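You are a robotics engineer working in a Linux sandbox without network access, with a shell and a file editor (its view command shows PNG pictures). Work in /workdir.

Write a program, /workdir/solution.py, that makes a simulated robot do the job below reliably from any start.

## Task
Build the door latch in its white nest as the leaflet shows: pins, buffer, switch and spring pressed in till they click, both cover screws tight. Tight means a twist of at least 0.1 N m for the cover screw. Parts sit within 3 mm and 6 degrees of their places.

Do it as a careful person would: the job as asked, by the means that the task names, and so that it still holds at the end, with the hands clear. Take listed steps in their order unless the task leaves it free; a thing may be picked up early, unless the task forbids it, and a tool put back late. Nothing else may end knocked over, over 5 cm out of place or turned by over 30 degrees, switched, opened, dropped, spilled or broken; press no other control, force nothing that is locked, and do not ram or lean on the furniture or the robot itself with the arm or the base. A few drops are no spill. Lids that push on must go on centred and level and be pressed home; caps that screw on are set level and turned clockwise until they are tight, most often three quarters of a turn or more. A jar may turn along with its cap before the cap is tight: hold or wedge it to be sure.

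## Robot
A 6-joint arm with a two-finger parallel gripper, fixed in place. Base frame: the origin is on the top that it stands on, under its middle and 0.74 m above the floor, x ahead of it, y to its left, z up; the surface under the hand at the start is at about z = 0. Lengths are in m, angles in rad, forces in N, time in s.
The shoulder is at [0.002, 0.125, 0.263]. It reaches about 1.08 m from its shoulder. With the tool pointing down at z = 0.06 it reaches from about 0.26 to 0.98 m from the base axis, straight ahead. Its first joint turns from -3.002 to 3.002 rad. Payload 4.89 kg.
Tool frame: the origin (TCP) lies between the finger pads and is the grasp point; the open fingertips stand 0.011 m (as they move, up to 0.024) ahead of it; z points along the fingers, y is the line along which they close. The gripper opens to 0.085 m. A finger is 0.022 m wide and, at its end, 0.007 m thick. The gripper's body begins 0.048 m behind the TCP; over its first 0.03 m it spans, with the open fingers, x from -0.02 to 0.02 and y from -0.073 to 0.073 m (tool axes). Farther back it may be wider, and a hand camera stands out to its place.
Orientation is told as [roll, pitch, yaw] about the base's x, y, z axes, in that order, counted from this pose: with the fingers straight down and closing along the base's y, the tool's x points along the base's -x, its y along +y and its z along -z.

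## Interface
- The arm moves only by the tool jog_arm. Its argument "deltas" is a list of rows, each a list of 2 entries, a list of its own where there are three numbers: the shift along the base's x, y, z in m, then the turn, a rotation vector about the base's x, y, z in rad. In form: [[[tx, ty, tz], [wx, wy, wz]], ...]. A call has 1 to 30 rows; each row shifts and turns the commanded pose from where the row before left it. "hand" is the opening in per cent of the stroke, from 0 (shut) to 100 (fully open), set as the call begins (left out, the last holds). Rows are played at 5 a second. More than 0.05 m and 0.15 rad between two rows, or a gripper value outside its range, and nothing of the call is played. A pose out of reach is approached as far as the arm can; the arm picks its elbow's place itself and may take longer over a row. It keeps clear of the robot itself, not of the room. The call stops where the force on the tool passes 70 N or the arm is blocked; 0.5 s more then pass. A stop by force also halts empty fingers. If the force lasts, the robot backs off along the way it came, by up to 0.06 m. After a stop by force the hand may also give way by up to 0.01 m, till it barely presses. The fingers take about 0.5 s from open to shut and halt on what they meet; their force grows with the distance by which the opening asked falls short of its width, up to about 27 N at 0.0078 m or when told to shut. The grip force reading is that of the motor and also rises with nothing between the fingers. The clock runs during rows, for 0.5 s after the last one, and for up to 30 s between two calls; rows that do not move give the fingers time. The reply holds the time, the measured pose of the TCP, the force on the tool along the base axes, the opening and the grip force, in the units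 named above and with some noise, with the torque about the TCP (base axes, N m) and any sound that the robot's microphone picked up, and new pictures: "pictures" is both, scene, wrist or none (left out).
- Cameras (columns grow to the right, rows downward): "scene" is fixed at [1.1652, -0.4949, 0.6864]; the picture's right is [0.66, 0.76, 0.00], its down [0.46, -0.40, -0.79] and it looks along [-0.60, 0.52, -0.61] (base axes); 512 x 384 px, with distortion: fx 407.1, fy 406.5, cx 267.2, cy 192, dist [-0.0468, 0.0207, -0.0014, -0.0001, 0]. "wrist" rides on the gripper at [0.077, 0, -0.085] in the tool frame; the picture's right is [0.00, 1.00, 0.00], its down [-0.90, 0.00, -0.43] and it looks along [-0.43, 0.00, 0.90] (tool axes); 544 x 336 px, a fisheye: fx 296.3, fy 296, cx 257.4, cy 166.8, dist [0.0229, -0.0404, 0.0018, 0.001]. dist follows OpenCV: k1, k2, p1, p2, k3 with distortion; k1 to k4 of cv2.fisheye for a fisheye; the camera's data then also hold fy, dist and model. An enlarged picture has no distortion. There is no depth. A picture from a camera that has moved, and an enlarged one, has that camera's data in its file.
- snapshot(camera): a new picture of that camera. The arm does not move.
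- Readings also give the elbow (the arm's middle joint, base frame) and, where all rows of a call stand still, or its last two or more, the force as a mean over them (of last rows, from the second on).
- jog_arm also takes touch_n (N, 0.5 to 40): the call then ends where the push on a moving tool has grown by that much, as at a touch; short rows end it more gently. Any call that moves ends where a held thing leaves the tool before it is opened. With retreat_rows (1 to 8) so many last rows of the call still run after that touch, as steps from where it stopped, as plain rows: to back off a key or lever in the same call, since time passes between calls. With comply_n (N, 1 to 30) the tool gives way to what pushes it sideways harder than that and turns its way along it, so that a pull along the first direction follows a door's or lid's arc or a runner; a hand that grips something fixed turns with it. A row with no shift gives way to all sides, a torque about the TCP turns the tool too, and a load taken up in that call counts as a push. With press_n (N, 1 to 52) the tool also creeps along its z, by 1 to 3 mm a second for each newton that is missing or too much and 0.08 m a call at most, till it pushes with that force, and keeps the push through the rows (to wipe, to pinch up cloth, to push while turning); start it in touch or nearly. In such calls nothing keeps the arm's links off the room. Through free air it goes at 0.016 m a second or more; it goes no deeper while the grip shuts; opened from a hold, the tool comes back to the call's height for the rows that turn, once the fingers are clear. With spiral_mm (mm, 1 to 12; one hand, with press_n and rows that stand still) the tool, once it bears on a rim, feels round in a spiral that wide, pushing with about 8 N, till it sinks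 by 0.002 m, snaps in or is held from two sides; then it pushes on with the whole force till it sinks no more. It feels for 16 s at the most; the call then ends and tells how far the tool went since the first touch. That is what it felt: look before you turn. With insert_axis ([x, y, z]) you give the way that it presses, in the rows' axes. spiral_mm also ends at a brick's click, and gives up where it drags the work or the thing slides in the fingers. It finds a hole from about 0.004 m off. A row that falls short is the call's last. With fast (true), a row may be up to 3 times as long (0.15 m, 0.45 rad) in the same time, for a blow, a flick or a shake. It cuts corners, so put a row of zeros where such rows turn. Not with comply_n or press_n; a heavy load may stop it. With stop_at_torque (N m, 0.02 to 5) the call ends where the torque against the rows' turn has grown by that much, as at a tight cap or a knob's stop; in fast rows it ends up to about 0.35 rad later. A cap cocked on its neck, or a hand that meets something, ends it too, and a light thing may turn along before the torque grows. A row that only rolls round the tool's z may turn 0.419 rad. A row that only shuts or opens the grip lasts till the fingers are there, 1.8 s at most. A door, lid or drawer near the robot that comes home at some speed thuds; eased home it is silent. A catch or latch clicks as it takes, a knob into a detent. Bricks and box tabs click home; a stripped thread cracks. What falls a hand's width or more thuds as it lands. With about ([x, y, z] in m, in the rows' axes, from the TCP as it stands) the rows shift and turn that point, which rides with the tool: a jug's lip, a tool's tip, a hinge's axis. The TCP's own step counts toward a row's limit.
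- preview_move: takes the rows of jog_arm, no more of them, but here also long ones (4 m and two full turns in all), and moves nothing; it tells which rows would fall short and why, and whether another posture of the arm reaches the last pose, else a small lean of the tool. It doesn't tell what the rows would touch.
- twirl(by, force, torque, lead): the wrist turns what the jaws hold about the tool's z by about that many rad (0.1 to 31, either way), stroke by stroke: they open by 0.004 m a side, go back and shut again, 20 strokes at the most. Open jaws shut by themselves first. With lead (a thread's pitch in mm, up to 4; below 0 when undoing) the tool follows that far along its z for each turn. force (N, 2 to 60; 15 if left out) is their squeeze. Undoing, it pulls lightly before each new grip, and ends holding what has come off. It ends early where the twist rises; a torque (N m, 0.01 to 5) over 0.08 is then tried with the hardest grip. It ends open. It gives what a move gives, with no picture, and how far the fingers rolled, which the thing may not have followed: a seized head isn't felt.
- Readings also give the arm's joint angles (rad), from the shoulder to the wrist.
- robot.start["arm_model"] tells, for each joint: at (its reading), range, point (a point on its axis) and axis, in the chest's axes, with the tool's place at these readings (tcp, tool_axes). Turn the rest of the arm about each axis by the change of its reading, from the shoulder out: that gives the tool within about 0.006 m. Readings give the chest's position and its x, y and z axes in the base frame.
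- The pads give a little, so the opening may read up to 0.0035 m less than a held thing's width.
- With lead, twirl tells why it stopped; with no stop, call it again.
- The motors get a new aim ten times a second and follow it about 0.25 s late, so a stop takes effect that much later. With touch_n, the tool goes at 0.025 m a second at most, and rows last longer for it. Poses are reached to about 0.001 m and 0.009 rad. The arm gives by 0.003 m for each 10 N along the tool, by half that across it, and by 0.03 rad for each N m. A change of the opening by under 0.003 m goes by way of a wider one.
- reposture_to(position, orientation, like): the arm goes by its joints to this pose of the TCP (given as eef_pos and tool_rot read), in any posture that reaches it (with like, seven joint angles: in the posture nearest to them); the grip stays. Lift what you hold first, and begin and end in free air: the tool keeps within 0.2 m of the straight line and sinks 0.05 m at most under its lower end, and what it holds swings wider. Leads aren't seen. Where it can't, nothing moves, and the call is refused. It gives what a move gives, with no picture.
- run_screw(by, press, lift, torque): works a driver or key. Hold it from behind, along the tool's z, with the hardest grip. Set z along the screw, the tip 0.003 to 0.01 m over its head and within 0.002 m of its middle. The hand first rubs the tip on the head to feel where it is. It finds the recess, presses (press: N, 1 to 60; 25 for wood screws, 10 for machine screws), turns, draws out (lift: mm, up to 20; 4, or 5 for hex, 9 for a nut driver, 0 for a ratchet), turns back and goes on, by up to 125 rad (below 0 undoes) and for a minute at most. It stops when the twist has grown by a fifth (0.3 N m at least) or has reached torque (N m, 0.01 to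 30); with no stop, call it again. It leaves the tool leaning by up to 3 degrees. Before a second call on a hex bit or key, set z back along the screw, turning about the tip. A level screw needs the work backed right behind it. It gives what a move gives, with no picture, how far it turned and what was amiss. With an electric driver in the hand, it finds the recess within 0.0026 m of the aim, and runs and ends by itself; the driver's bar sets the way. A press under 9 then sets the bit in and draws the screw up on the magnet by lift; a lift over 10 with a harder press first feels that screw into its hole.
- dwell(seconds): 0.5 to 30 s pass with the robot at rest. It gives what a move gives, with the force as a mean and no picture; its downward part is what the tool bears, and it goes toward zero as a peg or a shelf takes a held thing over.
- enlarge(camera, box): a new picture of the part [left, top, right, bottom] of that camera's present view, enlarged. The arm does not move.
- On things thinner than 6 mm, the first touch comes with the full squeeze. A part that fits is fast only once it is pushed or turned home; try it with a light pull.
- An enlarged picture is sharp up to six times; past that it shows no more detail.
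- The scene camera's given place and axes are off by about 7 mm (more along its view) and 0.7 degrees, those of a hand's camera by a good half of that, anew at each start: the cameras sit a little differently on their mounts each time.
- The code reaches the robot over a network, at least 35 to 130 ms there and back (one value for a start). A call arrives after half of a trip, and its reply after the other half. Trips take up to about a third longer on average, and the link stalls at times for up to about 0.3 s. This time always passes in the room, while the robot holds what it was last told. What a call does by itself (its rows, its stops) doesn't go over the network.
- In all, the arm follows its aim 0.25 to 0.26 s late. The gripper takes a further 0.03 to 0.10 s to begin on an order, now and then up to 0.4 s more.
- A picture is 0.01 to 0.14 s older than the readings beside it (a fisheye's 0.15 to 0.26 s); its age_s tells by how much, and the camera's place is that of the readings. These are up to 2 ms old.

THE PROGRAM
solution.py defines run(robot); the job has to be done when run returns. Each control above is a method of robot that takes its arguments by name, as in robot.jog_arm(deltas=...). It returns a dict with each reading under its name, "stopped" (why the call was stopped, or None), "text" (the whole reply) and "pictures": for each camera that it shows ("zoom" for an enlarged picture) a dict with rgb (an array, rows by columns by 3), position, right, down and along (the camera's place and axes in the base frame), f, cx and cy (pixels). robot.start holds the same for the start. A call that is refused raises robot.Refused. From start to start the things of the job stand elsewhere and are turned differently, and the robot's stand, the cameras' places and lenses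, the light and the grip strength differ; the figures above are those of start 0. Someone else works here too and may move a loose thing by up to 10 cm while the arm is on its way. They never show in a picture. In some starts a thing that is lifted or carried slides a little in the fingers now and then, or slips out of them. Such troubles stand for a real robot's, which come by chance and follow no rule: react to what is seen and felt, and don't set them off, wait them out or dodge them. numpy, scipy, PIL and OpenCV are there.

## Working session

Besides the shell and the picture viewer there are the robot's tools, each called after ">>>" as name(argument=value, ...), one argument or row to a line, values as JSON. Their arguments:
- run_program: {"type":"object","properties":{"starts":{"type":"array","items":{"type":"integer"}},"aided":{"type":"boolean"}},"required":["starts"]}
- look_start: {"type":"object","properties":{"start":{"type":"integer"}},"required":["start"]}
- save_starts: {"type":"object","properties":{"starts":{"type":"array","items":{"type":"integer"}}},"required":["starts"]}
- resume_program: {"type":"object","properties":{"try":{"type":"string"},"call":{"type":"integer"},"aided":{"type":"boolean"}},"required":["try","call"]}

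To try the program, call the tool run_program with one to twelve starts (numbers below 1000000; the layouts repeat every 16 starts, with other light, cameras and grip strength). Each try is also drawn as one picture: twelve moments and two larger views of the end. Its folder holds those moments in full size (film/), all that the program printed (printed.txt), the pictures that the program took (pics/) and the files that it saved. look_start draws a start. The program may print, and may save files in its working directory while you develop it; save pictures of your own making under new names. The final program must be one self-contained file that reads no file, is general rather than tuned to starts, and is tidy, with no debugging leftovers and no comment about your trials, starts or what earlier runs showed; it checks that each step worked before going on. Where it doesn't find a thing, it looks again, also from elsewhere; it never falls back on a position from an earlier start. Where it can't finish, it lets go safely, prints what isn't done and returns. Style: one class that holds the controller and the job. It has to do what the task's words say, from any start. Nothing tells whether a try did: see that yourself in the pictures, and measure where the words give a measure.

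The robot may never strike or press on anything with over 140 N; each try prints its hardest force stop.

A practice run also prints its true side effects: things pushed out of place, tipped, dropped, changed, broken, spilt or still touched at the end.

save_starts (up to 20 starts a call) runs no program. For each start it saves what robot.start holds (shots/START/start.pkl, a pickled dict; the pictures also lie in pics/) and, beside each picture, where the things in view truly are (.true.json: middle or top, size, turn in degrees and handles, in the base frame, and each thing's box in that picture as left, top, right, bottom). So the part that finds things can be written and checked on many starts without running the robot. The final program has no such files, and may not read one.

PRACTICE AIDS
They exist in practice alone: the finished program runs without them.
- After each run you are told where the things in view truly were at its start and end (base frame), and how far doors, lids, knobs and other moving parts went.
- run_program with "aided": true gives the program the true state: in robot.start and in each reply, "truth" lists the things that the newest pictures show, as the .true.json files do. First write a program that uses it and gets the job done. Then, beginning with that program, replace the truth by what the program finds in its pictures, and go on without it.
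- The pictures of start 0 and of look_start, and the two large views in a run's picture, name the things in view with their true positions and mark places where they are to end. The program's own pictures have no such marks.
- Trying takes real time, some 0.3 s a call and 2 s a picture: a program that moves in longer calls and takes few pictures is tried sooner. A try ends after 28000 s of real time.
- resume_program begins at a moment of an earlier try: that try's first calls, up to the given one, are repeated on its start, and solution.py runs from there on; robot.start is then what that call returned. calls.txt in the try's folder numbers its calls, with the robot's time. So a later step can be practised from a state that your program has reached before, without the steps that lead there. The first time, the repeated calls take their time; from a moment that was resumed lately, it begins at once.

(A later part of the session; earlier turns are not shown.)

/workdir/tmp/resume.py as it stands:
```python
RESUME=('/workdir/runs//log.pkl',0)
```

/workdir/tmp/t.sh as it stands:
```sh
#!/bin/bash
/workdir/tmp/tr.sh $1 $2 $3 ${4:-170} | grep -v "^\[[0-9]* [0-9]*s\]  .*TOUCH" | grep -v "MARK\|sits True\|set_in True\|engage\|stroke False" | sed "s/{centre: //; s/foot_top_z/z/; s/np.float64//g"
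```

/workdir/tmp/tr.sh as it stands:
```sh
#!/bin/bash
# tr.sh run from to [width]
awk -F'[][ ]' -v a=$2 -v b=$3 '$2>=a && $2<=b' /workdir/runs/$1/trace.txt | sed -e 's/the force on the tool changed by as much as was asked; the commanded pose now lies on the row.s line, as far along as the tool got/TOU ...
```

>>> run_program(
  starts=[76,77,78,79,80,81,82,83,84,85,86,87],
  aided=true,
)

```text
start 76: the program ran to its end; ended at 2173 s after 777 calls; force stops 0; side effects: none; picture: runs/041_start76/film.png
truly, at the start (base frame, m): latch frame middle [0.611, 0.113, 0.012], turned 5.0 degrees; latch claw middle [0.542, 0.409, 0.008], turned -85.0 degrees; latch pawl middle [0.413, 0.366, 0.008], turned -89.0 degrees; release lever middle [0.396, 0.176, 0.01], turned -26.0 degrees; latch cover middle [0.659, 0.362, 0.009], turned 20.0 degrees; pivot pin middle [0.579, 0.471, 0.015], turned 128.0 degrees; pivot pin middle [0.774, 0.133, 0.015], turned -123.0 degrees; rubber buffer middle [0.769, 0.089, 0.009], turned -3.0 degrees; micro switch middle [0.962, 0.203, 0.008], turned -54.0 degrees; pawl spring middle [0.791, 0.296, 0.007], turned -12.0 degrees; cover screw middle [0.756, 0.314, 0.008], turned -157.0 degrees; leaflet middle [0.612, 0.612, 0.133], turned -3.0 degrees; electric cross screwdriver middle [0.798, 0.403, 0.159], turned -7.0 degrees
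truly, at the end (base frame, m): latch frame middle [0.6, 0.27, 0.032], turned 0.0 degrees; latch claw middle [0.587, 0.261, 0.034], turned 0.0 degrees; latch pawl middle [0.623, 0.263, 0.034], turned -2.0 degrees; release lever middle [0.648, 0.268, 0.046], turned -3.0 degrees; latch cover middle [0.6, 0.279, 0.051], turned 0.0 degrees; pivot pin middle [0.628, 0.28, 0.035], turned -153.0 degrees; pivot pin middle [0.574, 0.262, 0.035], turned -158.0 degrees; pawl spring middle [0.643, 0.256, 0.028], turned 0.0 degrees; cover screw middle [0.548, 0.298, 0.047], turned 65.0 degrees; cover screw middle [0.652, 0.298, 0.048], turned -61.0 degrees; electric cross screwdriver middle [0.798, 0.403, 0.159], turned -7.0 degrees; way bar (green end pushed in: it drives in; red: o middle [0.798, 0.399, 0.108], slid to 0.005 (shut -0.005, open 0.005); tool block middle [0.799, 0.404, 0.035], turned -7.0 degrees; leaflet middle [0.612, 0.612, 0.133], turned -3.0 degrees
truly, parts that move: way bar (green end pushed in: it drives in; red: o slides from -5 (shut) to 5 (open) mm: 5 at the start, 5 to 5 on the way, 5 at the end; electric cross screwdriver shaft turns from 0 (shut) to 360 (open) degrees: -0 at the start, -0 to -0 on the way, -0 at the end

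start 77: the program ran to its end; ended at 2396 s after 837 calls; force stops 0; side effects: none; picture: runs/041_start77/film.png
truly, at the start (base frame, m): latch frame middle [0.594, 0.112, 0.012], turned 18.0 degrees; latch claw middle [0.364, 0.337, 0.008], turned -15.0 degrees; latch pawl middle [0.274, 0.287, 0.008], turned -35.0 degrees; release lever middle [0.257, 0.434, 0.01], turned 68.0 degrees; latch cover middle [0.412, 0.05, 0.009], turned -33.0 degrees; pivot pin middle [0.439, 0.352, 0.015], turned 146.0 degrees; pivot pin middle [0.53, 0.405, 0.015], turned 26.0 degrees; rubber buffer middle [0.518, 0.363, 0.009], turned -15.0 degrees; micro switch middle [0.921, 0.139, 0.008], turned 60.0 degrees; pawl spring middle [0.661, 0.258, 0.006], turned -90.0 degrees
truly, at the end (base frame, m): latch frame middle [0.55, 0.27, 0.032], turned 0.0 degrees; latch claw middle [0.537, 0.261, 0.034], turned -1.0 degrees; latch pawl middle [0.573, 0.263, 0.034], turned -3.0 degrees; release lever middle [0.601, 0.274, 0.049], turned 7.0 degrees; latch cover middle [0.551, 0.28, 0.054], turned 0.0 degrees; pivot pin middle [0.578, 0.28, 0.035], turned -128.0 degrees; pawl spring middle [0.593, 0.256, 0.028], turned -1.0 degrees; cover screw middle [0.498, 0.298, 0.047], turned 125.0 degrees; cover screw middle [0.602, 0.298, 0.047], turned 178.0 degrees; electric cross screwdriver middle [0.751, 0.333, 0.159], turned -11.0 degrees; way bar (green end pushed in: it drives in; red: o middle [0.75, 0.328, 0.108], slid to 0.005 (shut -0.005, open 0.005); electric cross screwdriver shaft middle [0.751, 0.333, 0.055], turned to -0.0 degrees (shut 0.0, open 360.0); tool block middle [0.751, 0.334, 0.035], turned -11.0 degrees; leaflet middle [0.624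, 0.62, 0.133], turned -3.0 degrees
truly, parts that move: way bar (green end pushed in: it drives in; red: o slides from -5 (shut) to 5 (open) mm: 5 at the start, 5 to 5 on the way, 5 at the end; electric cross screwdriver shaft turns from 0 (shut) to 360 (open) degrees: -0 at the start, -0 to -0 on the way, -0 at the end

start 78: the program ran to its end; ended at 2023 s after 733 calls; force stops 0; side effects: none; picture: runs/041_start78/film.png
truly, at the start (base frame, m): latch frame middle [0.554, 0.039, 0.012], turned 23.0 degrees; latch claw middle [0.24, 0.251, 0.008], turned 56.0 degrees; latch pawl middle [0.371, 0.451, 0.008], turned -51.0 degrees; release lever middle [0.656, 0.316, 0.01], turned 0.0 degrees; latch cover middle [0.435, 0.3, 0.009], turned 116.0 degrees; pivot pin middle [0.869, 0.118, 0.015], turned -74.0 degrees; pivot pin middle [0.838, 0.328, 0.015], turned -148.0 degrees; rubber buffer middle [0.736, 0.093, 0.009], turned 167.0 degrees; micro switch middle [0.789, 0.292, 0.008], turned 45.0 degrees; pawl spring middle [0.697, 0.104, 0.007], turned -144.0 degrees; cover screw middle [0.732, 0.329, 0.008], turned 33.0 degrees; cover screw middle [0.67, 0.134, 0.008], turned 169.0 degrees; leaflet middle [0.656, 0.496, 0.133], turned -3.0 degrees; electric cross screwdriver middle [0.926, 0.325, 0.159], turned 7.0 degrees
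truly, at the end (base frame, m): latch frame middle [0.6, 0.22, 0.032], turned 0.0 degrees; latch claw middle [0.587, 0.212, 0.034], turned 0.0 degrees; latch pawl middle [0.623, 0.213, 0.034], turned -2.0 degrees; release lever middle [0.649, 0.219, 0.046], turned -2.0 degrees; latch cover middle [0.6, 0.229, 0.051], turned 0.0 degrees; pivot pin middle [0.574, 0.212, 0.035], turned 79.0 degrees; pivot pin middle [0.628, 0.23, 0.035], turned -140.0 degrees; pawl spring middle [0.647, 0.204, 0.03], turned 1.0 degrees; cover screw middle [0.643, 0.394, 0.004], turned -98.0 degrees; cover screw middle [0.548, 0.248, 0.048], turned -85.0 degrees; leaflet middle [0.656, 0.496, 0.133], turned -3.0 degrees; electric cross screwdriver middle [0.926, 0.325, 0.159], turned 7.0 degrees; way bar (green end pushed in: it drives in; red: o middle [0.927, 0.321, 0.108], slid to 0.005 (shut -0.005, open 0.005); electric cross screwdriver shaft middle [0.926, 0.326, 0.055], turned to -0.0 degrees (shut 0.0, open 360.0); tool block middle [0.926, 0.327, 0.035], turned 7.0 degrees
truly, parts that move: way bar (green end pushed in: it drives in; red: o slides from -5 (shut) to 5 (open) mm: 5 at the start, 5 to 5 on the way, 5 at the end; electric cross screwdriver shaft turns from 0 (shut) to 360 (open) degrees: -0 at the start, -0 to -0 on the way, -0 at the end
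FAILED screw no screw was found that could be gripped

start 79: the program ran to its end; ended at 1980 s after 669 calls; force stops 0; side effects: none; picture: runs/041_start79/film.png
truly, at the start (base frame, m): latch frame middle [0.581, 0.052, 0.012], turned -119.0 degrees; latch claw middle [0.443, 0.251, 0.008], turned 133.0 degrees; latch pawl middle [0.461, 0.338, 0.008], turned -150.0 degrees; release lever middle [0.568, 0.395, 0.01], turned 78.0 degrees; latch cover middle [0.291, 0.374, 0.009], turned -140.0 degrees; pivot pin middle [0.775, 0.385, 0.015], turned 90.0 degrees; pivot pin middle [0.749, 0.298, 0.015], turned -62.0 degrees; rubber buffer middle [0.817, 0.343, 0.009], turned 28.0 degrees; micro switch middle [0.685, 0.084, 0.008], turned 174.0 degrees; pawl spring middle [0.976, 0.328, 0.007], turned -42.0 degrees; cover screw middle [0.725, 0.185, 0.008], turned -163.0 degrees; cover screw middle [0.873, 0.313, 0.008], turned -23.0 degrees
truly, at the end (base frame, m): latch frame middle [0.6, 0.27, 0.032], turned 0.0 degrees; latch claw middle [0.587, 0.261, 0.034], turned -1.0 degrees; latch pawl middle [0.623, 0.263, 0.034], turned 0.0 degrees; release lever middle [0.649, 0.27, 0.046], turned 1.0 degrees; latch cover middle [0.6, 0.279, 0.051], turned 0.0 degrees; pivot pin middle [0.628, 0.28, 0.035], turned 117.0 degrees; pawl spring middle [0.643, 0.256, 0.028], turned 0.0 degrees; cover screw middle [0.652, 0.298, 0.048], turned -166.0 degrees; cover screw middle [0.548, 0.298, 0.048], turned -28.0 degrees; electric cross screwdriver middle [0.874, 0.418, 0.159], turned -12.0 degrees; way bar (green end pushed in: it drives in; red: o middle [0.873, 0.413, 0.108], slid to 0.005 (shut -0.005, open 0.005); tool block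 middle [0.874, 0.419, 0.035], turned -12.0 degrees; leaflet middle [0.535, 0.581, 0.133], turned 0.0 degrees
truly, parts that move: way bar (green end pushed in: it drives in; red: o slides from -5 (shut) to 5 (open) mm: 5 at the start, 5 to 5 on the way, 5 at the end; electric cross screwdriver shaft turns from 0 (shut) to 360 (open) degrees: -0 at the start, -0 to -0 on the way, -0 at the end

start 80: the program ran to its end; ended at 2761 s after 870 calls; force stops 0; side effects: none; picture: runs/041_start80/film.png
truly, at the start (base frame, m): latch frame middle [0.476, -0.043, 0.012], turned -146.0 degrees; latch claw middle [0.374, 0.119, 0.008], turned -114.0 degrees; latch pawl middle [0.218, 0.142, 0.008], turned -61.0 degrees; release lever middle [0.397, 0.245, 0.01], turned -101.0 degrees; latch cover middle [0.527, 0.253, 0.009], turned 18.0 degrees; pivot pin middle [0.934, 0.172, 0.015], turned 6.0 degrees; pivot pin middle [0.642, 0.023, 0.015], turned -117.0 degrees; rubber buffer middle [0.77, 0.246, 0.009], turned 79.0 degrees; micro switch middle [0.629, -0.04, 0.008], turned -151.0 degrees; pawl spring middle [0.958, -0.068, 0.007], turned -164.0 degrees; cover screw middle [0.918, 0.016, 0.008], turned 108.0 degrees; cover screw middle [0.718, 0.24, 0.008], turned 115.0 degrees; leaflet middle [0.64, 0.445, 0.133], turned -5.0 degrees
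truly, at the end (base frame, m): latch frame middle [0.6, 0.12, 0.032], turned 0.0 degrees; latch claw middle [0.587, 0.111, 0.034], turned -1.0 degrees; latch pawl middle [0.623, 0.113, 0.034], turned -1.0 degrees; release lever middle [0.649, 0.118, 0.046], turned -2.0 degrees; latch cover middle [0.6, 0.129, 0.051], turned 0.0 degrees; pivot pin middle [0.574, 0.112, 0.035], turned 32.0 degrees; pivot pin middle [0.628, 0.13, 0.035], turned -36.0 degrees; pawl spring middle [0.643, 0.106, 0.028], turned 0.0 degrees; cover screw middle [0.652, 0.148, 0.048], turned -106.0 degrees; cover screw middle [0.548, 0.148, 0.048], turned -135.0 degrees; electric cross screwdriver middle [0.924, 0.267, 0.159], turned -16.0 degrees; way bar (green end pushed in: it drives in; red: o middle [0.923, 0.263, 0.108], slid to 0.005 (shut -0.005, open 0.005); electric cross screwdriver shaft middle [0.924, 0.268, 0.055], turned to -0.0 degrees (shut 0.0, open 360.0); leaflet middle [0.64, 0.445, 0.133], turned -5.0 degrees; tool block middle [0.924, 0.268, 0.035], turned -16.0 degrees
truly, parts that move: way bar (green end pushed in: it drives in; red: o slides from -5 (shut) to 5 (open) mm: 5 at the start, 5 to 5 on the way, 5 at the end; electric cross screwdriver shaft turns from 0 (shut) to 360 (open) degrees: -0 at the start, -0 to -0 on the way, -0 at the end

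start 81: the program ran to its end; ended at 2873 s after 1028 calls; force stops 1, the hardest at 70 N; side effects: none; picture: runs/041_start81/film.png
truly, at the start (base frame, m): latch frame middle [0.36, 0.002, 0.012], turned -87.0 degrees; latch claw middle [0.167, 0.227, 0.008], turned 97.0 degrees; latch pawl middle [0.132, 0.3, 0.008], turned 107.0 degrees; release lever middle [0.414, 0.336, 0.01], turned 126.0 degrees; latch cover middle [0.535, 0.314, 0.009], turned -57.0 degrees; pivot pin middle [0.62, 0.232, 0.015], turned 63.0 degrees; pivot pin middle [0.345, 0.318, 0.015], turned -47.0 degrees; rubber buffer middle [0.745, 0.2, 0.009], turned -63.0 degrees; micro switch middle [0.484, 0.041, 0.008], turned -45.0 degrees; pawl spring middle [0.576, 0.077, 0.007], turned -116.0 degrees; cover screw middle [0.587, 0.164, 0.008], turned 34.0 degrees; cover screw middle [0.641, 0.288, 0.008], turned 151.0 degrees; electric cross screwdriver middle [0.762, 0.291, 0.159], turned 22.0 degrees; leaflet middle [0.499, 0.501, 0.133], turned 0.0 degrees; way bar (green end pushed in: it drives in; red: o middle [0.764, 0.286, 0.108], slid to 0.005 (shut -0.005, open 0.005)
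truly, at the end (base frame, m): latch frame middle [0.45, 0.17, 0.032], turned 0.0 degrees; latch claw middle [0.437, 0.162, 0.034], turned 1.0 degrees; latch pawl middle [0.473, 0.163, 0.034], turned -1.0 degrees; release lever middle [0.499, 0.169, 0.046], turned -1.0 degrees; latch cover middle [0.449, 0.179, 0.051], turned 0.0 degrees; pivot pin middle [0.478, 0.18, 0.035], turned 78.0 degrees; pivot pin middle [0.424, 0.162, 0.035], turned -120.0 degrees; pawl spring middle [0.493, 0.156, 0.028], turned 0.0 degrees; cover screw middle [0.464, 0.394, 0.004], turned 83.0 degrees; cover screw middle [0.398, 0.198, 0.047], turned 32.0 degrees; leaflet middle [0.499, 0.501, 0.133], turned 0.0 degrees; electric cross screwdriver middle [0.762, 0.291, 0.159], turned 22.0 degrees; way bar (green end pushed in: it drives in; red: o middle [0.764, 0.286, 0.108], slid to 0.005 (shut -0.005, open 0.005); tool block middle [0.762, 0.292, 0.035], turned 22.0 degrees
truly, parts that move: way bar (green end pushed in: it drives in; red: o slides from -5 (shut) to 5 (open) mm: 5 at the start, 5 to 5 on the way, 5 at the end; electric cross screwdriver shaft turns from 0 (shut) to 360 (open) degrees: -0 at the start, -0 to -0 on the way, -0 at the end
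FAILED screw no screw was found that could be gripped

start 82: the program ran to its end; ended at 1807 s after 683 calls; force stops 0; side effects: none; picture: runs/041_start82/film.png
truly, at the start (base frame, m): latch frame middle [0.465, 0.028, 0.012], turned 175.0 degrees; latch claw middle [0.338, 0.333, 0.008], turned -121.0 degrees; latch pawl middle [0.178, 0.164, 0.008], turned -22.0 degrees; release lever middle [0.256, 0.217, 0.01], turned -46.0 degrees; latch cover middle [0.48, 0.347, 0.009], turned 147.0 degrees; pivot pin middle [0.486, 0.121, 0.015], turned 18.0 degrees; pivot pin middle [0.619, 0.148, 0.015], turned -127.0 degrees; rubber buffer middle [0.7, 0.068, 0.009], turned -134.0 degrees; micro switch middle [0.898, 0.14, 0.008], turned -162.0 degrees; pawl spring middle [0.535, 0.115, 0.007], turned -13.0 degrees; cover screw middle [0.663, 0.335, 0.008], turned 106.0 degrees
truly, at the end (base frame, m): latch frame middle [0.5, 0.22, 0.032], turned 0.0 degrees; latch claw middle [0.487, 0.212, 0.034], turned 1.0 degrees; latch pawl middle [0.523, 0.213, 0.034], turned -2.0 degrees; release lever middle [0.549, 0.219, 0.046], turned -1.0 degrees; latch cover middle [0.5, 0.229, 0.051], turned 1.0 degrees; pivot pin middle [0.528, 0.23, 0.035], turned -154.0 degrees; rubber buffer middle [0.5, 0.237, 0.029], turned -138.0 degrees; micro switch middle [0.472, 0.24, 0.029], turned 1.0 degrees; pawl spring middle [0.545, 0.208, 0.03], turned -3.0 degrees; cover screw middle [0.552, 0.248, 0.048], turned 113.0 degrees; cover screw middle [0.448, 0.248, 0.047], turned 1.0 degrees; electric cross screwdriver middle [0.813, 0.316, 0.159], turned -32.0 degrees; way bar (green end pushed in: it drives in; red: o middle [0.811, 0.312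, 0.108], slid to 0.005 (shut -0.005, open 0.005); electric cross screwdriver shaft middle [0.814, 0.316, 0.055], turned to -0.0 degrees (shut 0.0, open 360.0); tool block middle [0.814, 0.317, 0.035], turned -32.0 degrees; leaflet middle [0.466, 0.529, 0.133], turned 0.0 degrees
truly, parts that move: way bar (green end pushed in: it drives in; red: o slides from -5 (shut) to 5 (open) mm: 5 at the start, 5 to 5 on the way, 5 at the end; electric cross screwdriver shaft turns from 0 (shut) to 360 (open) degrees: -0 at the start, -0 to -0 on the way, -0 at the end

start 83: the program ran to its end; ended at 1863 s after 724 calls; force stops 0; side effects: none; picture: runs/041_start83/film.png
truly, at the start (base frame, m): latch frame middle [0.364, 0.047, 0.012], turned -175.0 degrees; latch claw middle [0.413, 0.166, 0.008], turned -23.0 degrees; latch pawl middle [0.15, 0.338, 0.008], turned -10.0 degrees; release lever middle [0.238, 0.303, 0.01], turned 52.0 degrees; latch cover middle [0.359, 0.342, 0.009], turned 27.0 degrees; pivot pin middle [0.552, 0.155, 0.015], turned 24.0 degrees; pivot pin middle [0.486, 0.451, 0.015], turned 134.0 degrees; rubber buffer middle [0.583, 0.399, 0.009], turned 121.0 degrees; micro switch middle [0.515, 0.376, 0.008], turned -60.0 degrees; pawl spring middle [0.741, 0.145, 0.007], turned -165.0 degrees; cover screw middle [0.788, 0.121, 0.008], turned 6.0 degrees; cover screw middle [0.581, 0.354, 0.008], turned -15.0 degrees; electric cross screwdriver middle [0.722, 0.412, 0.159], turned -18.0 degrees; way bar (green end pushed in: it drives in; red: o middle [0.72, 0.408, 0.108], slid to 0.005 (shut -0.005, open 0.005); tool block middle [0.722, 0.413, 0.035], turned -18.0 degrees
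truly, at the end (base frame, m): latch frame middle [0.5, 0.27, 0.032], turned 0.0 degrees; latch claw middle [0.487, 0.262, 0.034], turned 3.0 degrees; latch pawl middle [0.523, 0.263, 0.034], turned -1.0 degrees; release lever middle [0.549, 0.269, 0.046], turned -1.0 degrees; latch cover middle [0.5, 0.279, 0.052], turned 0.0 degrees; pivot pin middle [0.528, 0.28, 0.035], turned -131.0 degrees; pivot pin middle [0.474, 0.262, 0.035], turned 59.0 degrees; pawl spring middle [0.543, 0.256, 0.028], turned 0.0 degrees; cover screw middle [0.552, 0.298, 0.047], turned 150.0 degrees; cover screw middle [0.448, 0.298, 0.047], turned -137.0 degrees; electric cross screwdriver middle [0.722, 0.412, 0.159], turned -18.0 degrees; way bar (green end pushed in: it drives in; red: o middle [0.72, 0.408, 0.108], slid to 0.005 (shut -0.005, open 0.005); electric cross screwdriver shaft middle [0.722, 0.413, 0.055], turned to -0.0 degrees (shut 0.0, open 360.0); tool block middle [0.722, 0.413, 0.035], turned -18.0 degrees; leaflet middle [0.56, 0.601, 0.133], turned 0.0 degrees
truly, parts that move: way bar (green end pushed in: it drives in; red: o slides from -5 (shut) to 5 (open) mm: 5 at the start, 5 to 5 on the way, 5 at the end; electric cross screwdriver shaft turns from 0 (shut) to 360 (open) degrees: -0 at the start, -0 to -0 on the way, -0 at the end

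start 84: the program ran to its end; ended at 7497 s after 1911 calls; force stops 1, the hardest at 461 N; side effects: none; picture: runs/041_start84/film.png
truly, at the start (base frame, m): latch frame middle [0.518, -0.095, 0.012], turned -51.0 degrees; latch claw middle [0.242, -0.088, 0.008], turned 0.0 degrees; latch pawl middle [0.453, 0.031, 0.008], turned 77.0 degrees; release lever middle [0.375, 0.151, 0.01], turned 168.0 degrees; latch cover middle [0.331, 0.041, 0.009], turned -77.0 degrees; pivot pin middle [0.616, -0.102, 0.015], turned 8.0 degrees; pivot pin middle [0.865, 0.121, 0.015], turned 40.0 degrees; rubber buffer middle [0.783, 0.094, 0.009], turned 110.0 degrees; micro switch middle [0.627, 0.198, 0.008], turned -44.0 degrees; pawl spring middle [0.721, -0.115, 0.007], turned 102.0 degrees; cover screw middle [0.742, 0.106, 0.008], turned -111.0 degrees; cover screw middle [0.946, 0.055, 0.008], turned 73.0 degrees; leaflet middle [0.673, 0.375, 0.133], turned -14.0 degrees
truly, at the end (base frame, m): latch frame middle [0.661, 0.063, 0.039], turned 14.0 degrees; latch claw middle [0.633, 0.037, 0.044], turned -109.0 degrees; latch pawl middle [0.689, 0.09, 0.044], turned -19.0 degrees; release lever middle [0.673, 0.071, 0.041], turned -24.0 degrees; latch cover middle [0.593, 0.103, 0.029], turned 18.0 degrees; pivot pin middle [0.687, 0.088, 0.028], turned -14.0 degrees; pivot pin middle [0.638, 0.049, 0.043], turned -5.0 degrees; rubber buffer middle [0.723, 0.102, 0.007], turned -78.0 degrees; micro switch middle [0.63, 0.074, 0.032], turned 13.0 degrees; pawl spring middle [0.692, 0.031, 0.013], turned -131.0 degrees; cover screw middle [0.547, 0.098, 0.027], turned 92.0 degrees; cover screw middle [0.545, 0.086, 0.027], turned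 -37.0 degrees; leaflet middle [0.673, 0.375, 0.133], turned -14.0 degrees; electric cross screwdriver middle [0.957, 0.144, 0.159], turned 19.0 degrees; way bar (green end pushed in: it drives in; red: o middle [0.959, 0.14, 0.108], slid to 0.005 (shut -0.005, open 0.005); electric cross screwdriver shaft middle [0.957, 0.145, 0.055], turned to -0.0 degrees (shut 0.0, open 360.0)
truly, parts that move: way bar (green end pushed in: it drives in; red: o slides from -5 (shut) to 5 (open) mm: 5 at the start, 5 to 5 on the way, 5 at the end; electric cross screwdriver shaft turns from 0 (shut) to 360 (open) degrees: -0 at the start, -0 to -0 on the way, -0 at the end
FAILED buffer no buffer was found that could be gripped
FAILED pawl no pawl was found that could be gripped
FAILED lever the lever would not go in
FAILED cover no cover was found that could be gripped
FAILED screw no screw was found that could be gripped
FAILED screw no screw was found that could be gripped

start 85: the program ran to its end; ended at 2354 s after 834 calls; force stops 0; side effects: none; picture: runs/041_start85/film.png
truly, at the start (base frame, m): latch frame middle [0.296, -0.42, 0.012], turned -102.0 degrees; latch claw middle [0.269, -0.28, 0.008], turned -116.0 degrees; latch pawl middle [0.236, -0.084, 0.008], turned -139.0 degrees; release lever middle [0.272, -0.183, 0.01], turned -129.0 degrees; latch cover middle [0.499, -0.168, 0.009], turned 131.0 degrees; pivot pin middle [0.367, -0.292, 0.015], turned -100.0 degrees; pivot pin middle [0.605, -0.351, 0.015], turned -110.0 degrees; rubber buffer middle [0.398, -0.463, 0.009], turned -171.0 degrees; micro switch middle [0.398, -0.602, 0.008], turned -124.0 degrees; pawl spring middle [0.624, -0.293, 0.007], turned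 100.0 degrees; cover screw middle [0.61, -0.31, 0.008], turned 165.0 degrees; cover screw middle [0.706, -0.491, 0.008], turned 93.0 degrees; leaflet middle [0.636, 0.011, 0.133], turned -45.0 degrees
truly, at the end (base frame, m): latch frame middle [0.438, -0.268, 0.032], turned -45.0 degrees; latch claw middle [0.423, -0.265, 0.034], turned -44.0 degrees; latch pawl middle [0.45, -0.29, 0.034], turned -43.0 degrees; release lever middle [0.473, -0.303, 0.046], turned -43.0 degrees; latch cover middle [0.445, -0.262, 0.051], turned -45.0 degrees; pivot pin middle [0.465, -0.281, 0.035], turned 126.0 degrees; pivot pin middle [0.414, -0.256, 0.035], turned 168.0 degrees; pawl spring middle [0.459, -0.308, 0.028], turned -45.0 degrees; cover screw middle [0.495, -0.285, 0.048], turned 177.0 degrees; cover screw middle [0.421, -0.212, 0.048], turned -179.0 degrees; electric cross screwdriver middle [0.772, -0.418, 0.159], turned -18.0 degrees; way bar (green end pushed in: it drives in; red: o middle [0.771, -0.422, 0.108], slid to 0.005 (shut -0.005, open 0.005); electric cross screwdriver shaft middle [0.773, -0.417, 0.055], turned to -0.0 degrees (shut 0.0, open 360.0); tool block middle [0.773, -0.417, 0.035], turned -18.0 degrees; leaflet middle [0.636, 0.011, 0.133], turned -45.0 degrees
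truly, parts that move: way bar (green end pushed in: it drives in; red: o slides from -5 (shut) to 5 (open) mm: 5 at the start, 5 to 5 on the way, 5 at the end; electric cross screwdriver shaft turns from 0 (shut) to 360 (open) degrees: -0 at the start, -0 to -0 on the way, -0 at the end

start 86: the program ran to its end; ended at 2918 s after 998 calls; force stops 0; side effects: none; picture: runs/041_start86/film.png
truly, at the start (base frame, m): latch frame middle [0.34, 0.16, 0.012], turned -4.0 degrees; latch claw middle [0.469, 0.081, 0.008], turned -41.0 degrees; latch pawl middle [0.158, 0.249, 0.008], turned -105.0 degrees; release lever middle [0.392, 0.277, 0.01], turned -109.0 degrees; latch cover middle [0.388, 0.425, 0.009], turned 109.0 degrees; pivot pin middle [0.884, 0.281, 0.015], turned 41.0 degrees; pivot pin middle [0.659, 0.194, 0.015], turned 132.0 degrees; rubber buffer middle [0.678, 0.101, 0.009], turned -107.0 degrees; micro switch middle [0.554, 0.374, 0.008], turned -136.0 degrees; pawl spring middle [0.951, 0.106, 0.007], turned 130.0 degrees; cover screw middle [0.525, 0.09, 0.008], turned 169.0 degrees; cover screw middle [0.764, 0.062, 0.008], turned -22.0 degrees
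truly, at the end (base frame, m): latch frame middle [0.55, 0.22, 0.032], turned 0.0 degrees; latch claw middle [0.537, 0.211, 0.034], turned 0.0 degrees; latch pawl middle [0.573, 0.213, 0.034], turned -2.0 degrees; release lever middle [0.599, 0.218, 0.046], turned -2.0 degrees; latch cover middle [0.55, 0.229, 0.051], turned 0.0 degrees; pivot pin middle [0.524, 0.212, 0.035], turned -136.0 degrees; pivot pin middle [0.578, 0.23, 0.035], turned -111.0 degrees; pawl spring middle [0.343, 0.129, 0.007], turned 117.0 degrees; cover screw middle [0.498, 0.248, 0.048], turned -7.0 degrees; cover screw middle [0.602, 0.248, 0.047], turned 23.0 degrees; electric cross screwdriver middle [0.835, 0.349, 0.159], turned -8.0 degrees; way bar (green end pushed in: it drives in; red: o middle [0.834, 0.344, 0.108], slid to 0.005 (shut -0.005, open 0.005); electric cross screwdriver shaft middle [0.835, 0.35, 0.055], turned to -0.0 degrees (shut 0.0, open 360.0); tool block middle [0.835, 0.35, 0.035], turned -8.0 degrees; leaflet middle [0.71, 0.513, 0.133], turned 2.0 degrees
truly, parts that move: way bar (green end pushed in: it drives in; red: o slides from -5 (shut) to 5 (open) mm: 5 at the start, 5 to 5 on the way, 5 at the end; electric cross screwdriver shaft turns from 0 (shut) to 360 (open) degrees: -0 at the start, -0 to -0 on the way, -0 at the end
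FAILED spring the spring would not go in

start 87: the program ran to its end; ended at 2542 s after 888 calls; force stops 0; side effects: none; picture: runs/041_start87/film.png
truly, at the start (base frame, m): latch frame middle [0.341, 0.017, 0.012], turned 60.0 degrees; latch claw middle [0.319, 0.24, 0.008], turned -106.0 degrees; latch pawl middle [0.574, 0.233, 0.008], turned -81.0 degrees; release lever middle [0.407, 0.149, 0.01], turned -157.0 degrees; latch cover middle [0.723, 0.225, 0.009], turned -57.0 degrees; pivot pin middle [0.809, 0.202, 0.015], turned 161.0 degrees; pivot pin middle [0.668, -0.029, 0.015], turned 110.0 degrees; rubber buffer middle [0.751, -0.046, 0.009], turned 69.0 degrees; micro switch middle [0.522, 0.009, 0.008], turned -136.0 degrees; pawl spring middle [0.73, 0.098, 0.007], turned 114.0 degrees; cover screw middle [0.97, 0.11, 0.008], turned 177.0 degrees; leaflet middle [0.631, 0.447, 0.133], turned -4.0 degrees
truly, at the end (base frame, m): latch frame middle [0.6, 0.12, 0.032], turned 0.0 degrees; latch claw middle [0.587, 0.111, 0.034], turned -1.0 degrees; latch pawl middle [0.623, 0.113, 0.034], turned -2.0 degrees; release lever middle [0.649, 0.118, 0.046], turned -2.0 degrees; latch cover middle [0.6, 0.128, 0.051], turned 0.0 degrees; pivot pin middle [0.628, 0.13, 0.035], turned 169.0 degrees; pawl spring middle [0.643, 0.106, 0.028], turned 0.0 degrees; cover screw middle [0.548, 0.148, 0.047], turned 3.0 degrees; electric cross screwdriver middle [0.931, 0.225, 0.159], turned 15.0 degrees; way bar (green end pushed in: it drives in; red: o middle [0.932, 0.22, 0.108], slid to 0.005 (shut -0.005, open 0.005); tool block middle [0.931, 0.226, 0.035], turned 15.0 degrees
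truly, parts that move: way bar (green end pushed in: it drives in; red: o slides from -5 (shut) to 5 (open) mm: 5 at the start, 5 to 5 on the way, 5 at the end; electric cross screwdriver shaft turns from 0 (shut) to 360 (open) degrees: -0 at the start, -0 to -0 on the way, -0 at the end
FAILED screw no screw was found that could be gripped
```

```bash
cd /workdir && grep -h END runs/041*/trace.txt | tr '\n' ' '; echo; grep -n "force on the tool passed\|70 N\|blocked\|stopped in row [0-9]*: the force on the tool [^c]" runs/041_start84/trace.txt runs/041_start81/trace.txt | cut -c1-330; echo; tmp/t.sh 041_start84 31 2000 140 | grep -E "DROP|install|UNFIN|SLIP" | grep -v "set_in SLIP" | cut -c1-110 | head -24
```

```text
[777 2173s] END real 5272 cpu 871 [837 2396s] END real 6017 cpu 1079 [733 2022s] END real 5246 cpu 877 [669 1980s] END real 5057 cpu 843 [870 2761s] END real 6862 cpu 1790 [1028 2873s] END real 5493 cpu 869 [683 1807s] END real 4872 cpu 796 [724 1862s] END real 4280 cpu 677 [1911 7497s] END real 12413 cpu 4724 [834 2354s] END real 5933 cpu 1135 [998 2918s] END real 5950 cpu 979 [888 2542s] END real 5996 cpu 1098 
runs/041_start84/trace.txt:309:[643 1762s]     jog_arm {'press_n': 7, 'insert_axis': [0, 0, -1], 'spiral_mm': 2.5} | the tool went since the first touch: [-0.0052, -0.0178, -0.0052] / heard: pop, thud / stopped in row 3: the force on the tool passed its limit at 461 N (the readings are from after the stop); the commanded pose is
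runs/041_start81/trace.txt:13:[48 126s]     jog_arm {'touch_n': 4} | stopped in row 8: the force on the tool passed its limit at 70 N (the readings are from after the stop); the commanded pose is now the measured one F [0.1, 0.0, 0.1] w 0.0

[44 117s] DROP frame 557.76 -31.46 61.79 /-1.3 -11.6 -29.2;
[74 193s] install DONE frame real 660 cpu 103 cpu22
[87 219s] DROP pin 589.55 24.20 53.94 /-5.0 -14.0 -26.6;
[132 330s] install DONE pin real 1047 cpu 158 cpu55
[180 487s] DROP pin 452.42 -121.91 62.38 /28.9 89.5 -14.6;
[244 659s] install DONE pin real 1755 cpu 262 cpu104
[259 690s] DROP buffer 599.28 87.86 79.33 /-14.8 13.0 -59.3;
[400 1179s] find UNFINISHED no buffer was found that could be gripped
[400 1179s] install UNFINISHED no buffer was found that could be gripped
[423 1242s] DROP switch 592.60 127.55 69.99 /1.8 -2.0 -14.9;
[487 1390s] install DONE switch real 3275 cpu 525 cpu33
[501 1418s] DROP spring 656.67 45.24 53.21 /-7.2 -0.7 8.1;
[546 1539s] install DONE spring real 3502 cpu 554 cpu29
[557 1562s] DROP claw 478.80 -25.02 114.16 /-3.7 12.2 -0.2;
[608 1676s] install DONE claw real 3703 cpu 579 cpu24
[620 1696s] DROP pawl 455.90 41.50 77.17 /-10.4 -2.1 68.5;
[731 2087s] find UNFINISHED no pawl was found that could be gripped
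[731 2087s] install UNFINISHED no pawl was found that could be gripped
[751 2162s] DROP lever 629.49 80.64 82.75 /-9.9 5.9 -1.0;
[1089 3167s] install UNFINISHED the lever would not go in
[1110 3215s] DROP cover 599.82 70.63 83.74 /-7.6 4.9 -0.4;
[1270 3908s] find UNFINISHED no cover was found that could be gripped
[1270 3908s] install UNFINISHED no cover was found that could be gripped
[1318 4182s] DROP screw 944.79 52.90 84.56 /3.5 6.8 90.1;
```

```bash
cd /workdir && for x in "78 spring" "82 spring" "77 lever"; do set -- $x; n=$(grep "install DONE $2" runs/041_start$1/trace.txt | sed 's/^\[\([0-9]*\).*/\1/'); echo "== $1 $n"; tmp/t.sh 041_start$1 $((n-32)) $n 190 | tail -11; done
```

```text
== 78 418
[393 1109s] find spring 617.97 217.54 19.83 /1.4 -7.6 19.6; 0.91 t8 [0.61, 0.212, 0.03], yaw: 19.0, tilt: 90, z: [0.022, 0.037]} cpu33
[393 1109s] plan spring 1 (12.2, 4.35 0.00 37.64 /-0.0 -160.0 -0.0;, 16.6) cpu4
[400 1151s] close_on True 12.1 11.6 0.50 -0.26 -0.38 /-0.0 -0.0 -0.2; 
[401 1152s] pick True 12.1 
[403 1155s] look_at_hold 0.22 -0.32 0.08 /0.7 0.6 0.3; 0.94 
[407 1160s] lower True 0.43 0.02 -0.84 /-0.1 -0.0 -0.1; [-0.5 -0.7  1.8] False 
[409 1178s]  {press_n: 10, spiral_mm: 2.5} | went: [0.0017, -0.0005, 0.0] F [-0.7, 2.7, 7.4] w 0.0121
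[412 1182s] inspect 0.54 -0.60 5.30 /0.2 -1.6 0.6; [0.645, 0.204, 0.03], yaw: -1.0, tilt: 90, z: [0.024, 0.036]} 
[417 1192s] press_home -0.57 False 
[418 1192s] inspect 0.59 -0.38 0.64 /0.1 0.3 -1.6; [0.645, 0.204, 0.03], yaw: -1.0, tilt: 90, z: [0.024, 0.036]} 
[418 1192s] install DONE spring real 3509 cpu 608 cpu52
== 82 391
[362 959s] find spring 548.15 201.37 18.36 /-0.1 -0.5 22.4; 0.87 t1 [0.54, 0.2, 0.03], yaw: 22.0, tilt: 90, z: [0.024, 0.036]} cpu19
[362 959s] plan spring 1 (7.7, 0.00 0.00 37.70 /0.0 180.0 0.0;, 20.6) 
[374 997s] close_on True 12.0 11.6 -0.02 -0.43 -0.64 /-0.1 -0.2 -0.4; 
[375 998s] pick True 12.0 
[377 1001s] look_at_hold -0.01 0.04 0.17 /0.6 1.2 -1.1; 0.8 
[380 1006s] lower True 0.35 -0.06 -2.05 /0.3 -0.0 -0.2; [ 0.2  0.4 -0.2] False 
[382 1024s]  {press_n: 10, spiral_mm: 2.5} | went: [0.0019, 0.0006, -0.0001] F [-0.1, 3.8, 7.2] w 0.012
[385 1028s] inspect 0.12 -0.13 0.98 /0.2 1.9 -1.9; [0.544, 0.208, 0.03], yaw: -2.0, tilt: 90, z: [0.024, 0.036]} 
[390 1038s] press_home -0.5 False 
[391 1038s] inspect 0.38 0.48 -0.06 /0.8 -0.5 -2.0; [0.544, 0.208, 0.03], yaw: -2.0, tilt: 90, z: [0.024, 0.036]} 
[391 1038s] install DONE spring real 2718 cpu 439 cpu27
== 77 626
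[611 1760s] reconsider lever 2 0.54 -> 0.89 577.54 279.83 37.09 /-7.0 9.9 7.1; cpu51
[611 1760s] examine lever 0.61 [591. 280.  45.] -> 0.89 cpu53
[611 1760s] find lever 577.54 279.83 37.09 /-7.0 9.9 7.1; 0.89 t12 [0.601, 0.273, 0.046], yaw: 6.0, tilt: 12, z: [0.028, 0.064]} cpu53
[611 1760s] plan lever 1 (6.4, 46.00 -23.20 31.20 /15.7 179.3 0.0;, 21) 
[617 1803s] close_on True 11.9 12 -0.31 -0.20 0.23 /-0.0 0.1 -0.1; 
[618 1804s] pick True 11.9 
[620 1806s] look_at_hold 0.33 0.57 -1.02 /0.1 2.1 0.7; 0.92 
[623 1814s]  {press_n: 7, spiral_mm: 2.5} | went: [0.0022, 0.0007, -0.0065] / row 3: SANK F [0.7, -0.1, 1.0] w 0.0119
[623 1814s] lower True -0.34 0.03 0.56 /0.2 6.1 0.7; [ 0.7 -0.1  1. ] False 
[626 1818s] inspect 0.30 0.76 0.65 /0.3 0.3 -1.1; [0.601, 0.272, 0.046], yaw: 3.0, tilt: 14, z: [0.027, 0.065]} 
[626 1818s] install DONE lever real 4636 cpu 776 cpu201
```

```bash
cd /workdir; ls; wc -l src/*.py; cat mk.sh; cat build.py
```

```text
__pycache__
build.py
mk.sh
pics
runs
shots
solution.py
src
start0
tmp
  1239 src/ctrl.py
    95 src/dev.py
   288 src/geom.py
   207 src/parts.py
   329 src/vision.py
     9 src/x_a.py
    10 src/x_all.py
    23 src/x_b.py
    40 src/x_c.py
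    16 src/x_d.py
    47 src/x_drop.py
    25 src/x_e.py
    17 src/x_f.py
    30 src/x_g.py
    23 src/x_h.py
    17 src/x_i.py
    34 src/x_survey.py
  2449 total
#!/bin/bash
# mk.sh experiment [run mark]
echo "RESUME=('/workdir/runs/$2/log.pkl',${3:-0})" > tmp/resume.py
python3 build.py src/geom.py src/vision.py src/parts.py src/ctrl.py src/dev.py tmp/resume.py src/$1.py && python3 -m pyflakes solution.py 2>/dev/null | head; python3 -m py_compile solution.py
import sys,re
out=[]
for f in sys.argv[1:]:
    s=open(f).read()
    s=re.sub(r'^from (geom|vision|parts|ctrl|dev) import \*\n','',s,flags=re.M)
    out.append(s.strip('\n'))
open('solution.py','w').write('\n\n\n'.join(out)+'\n')
```

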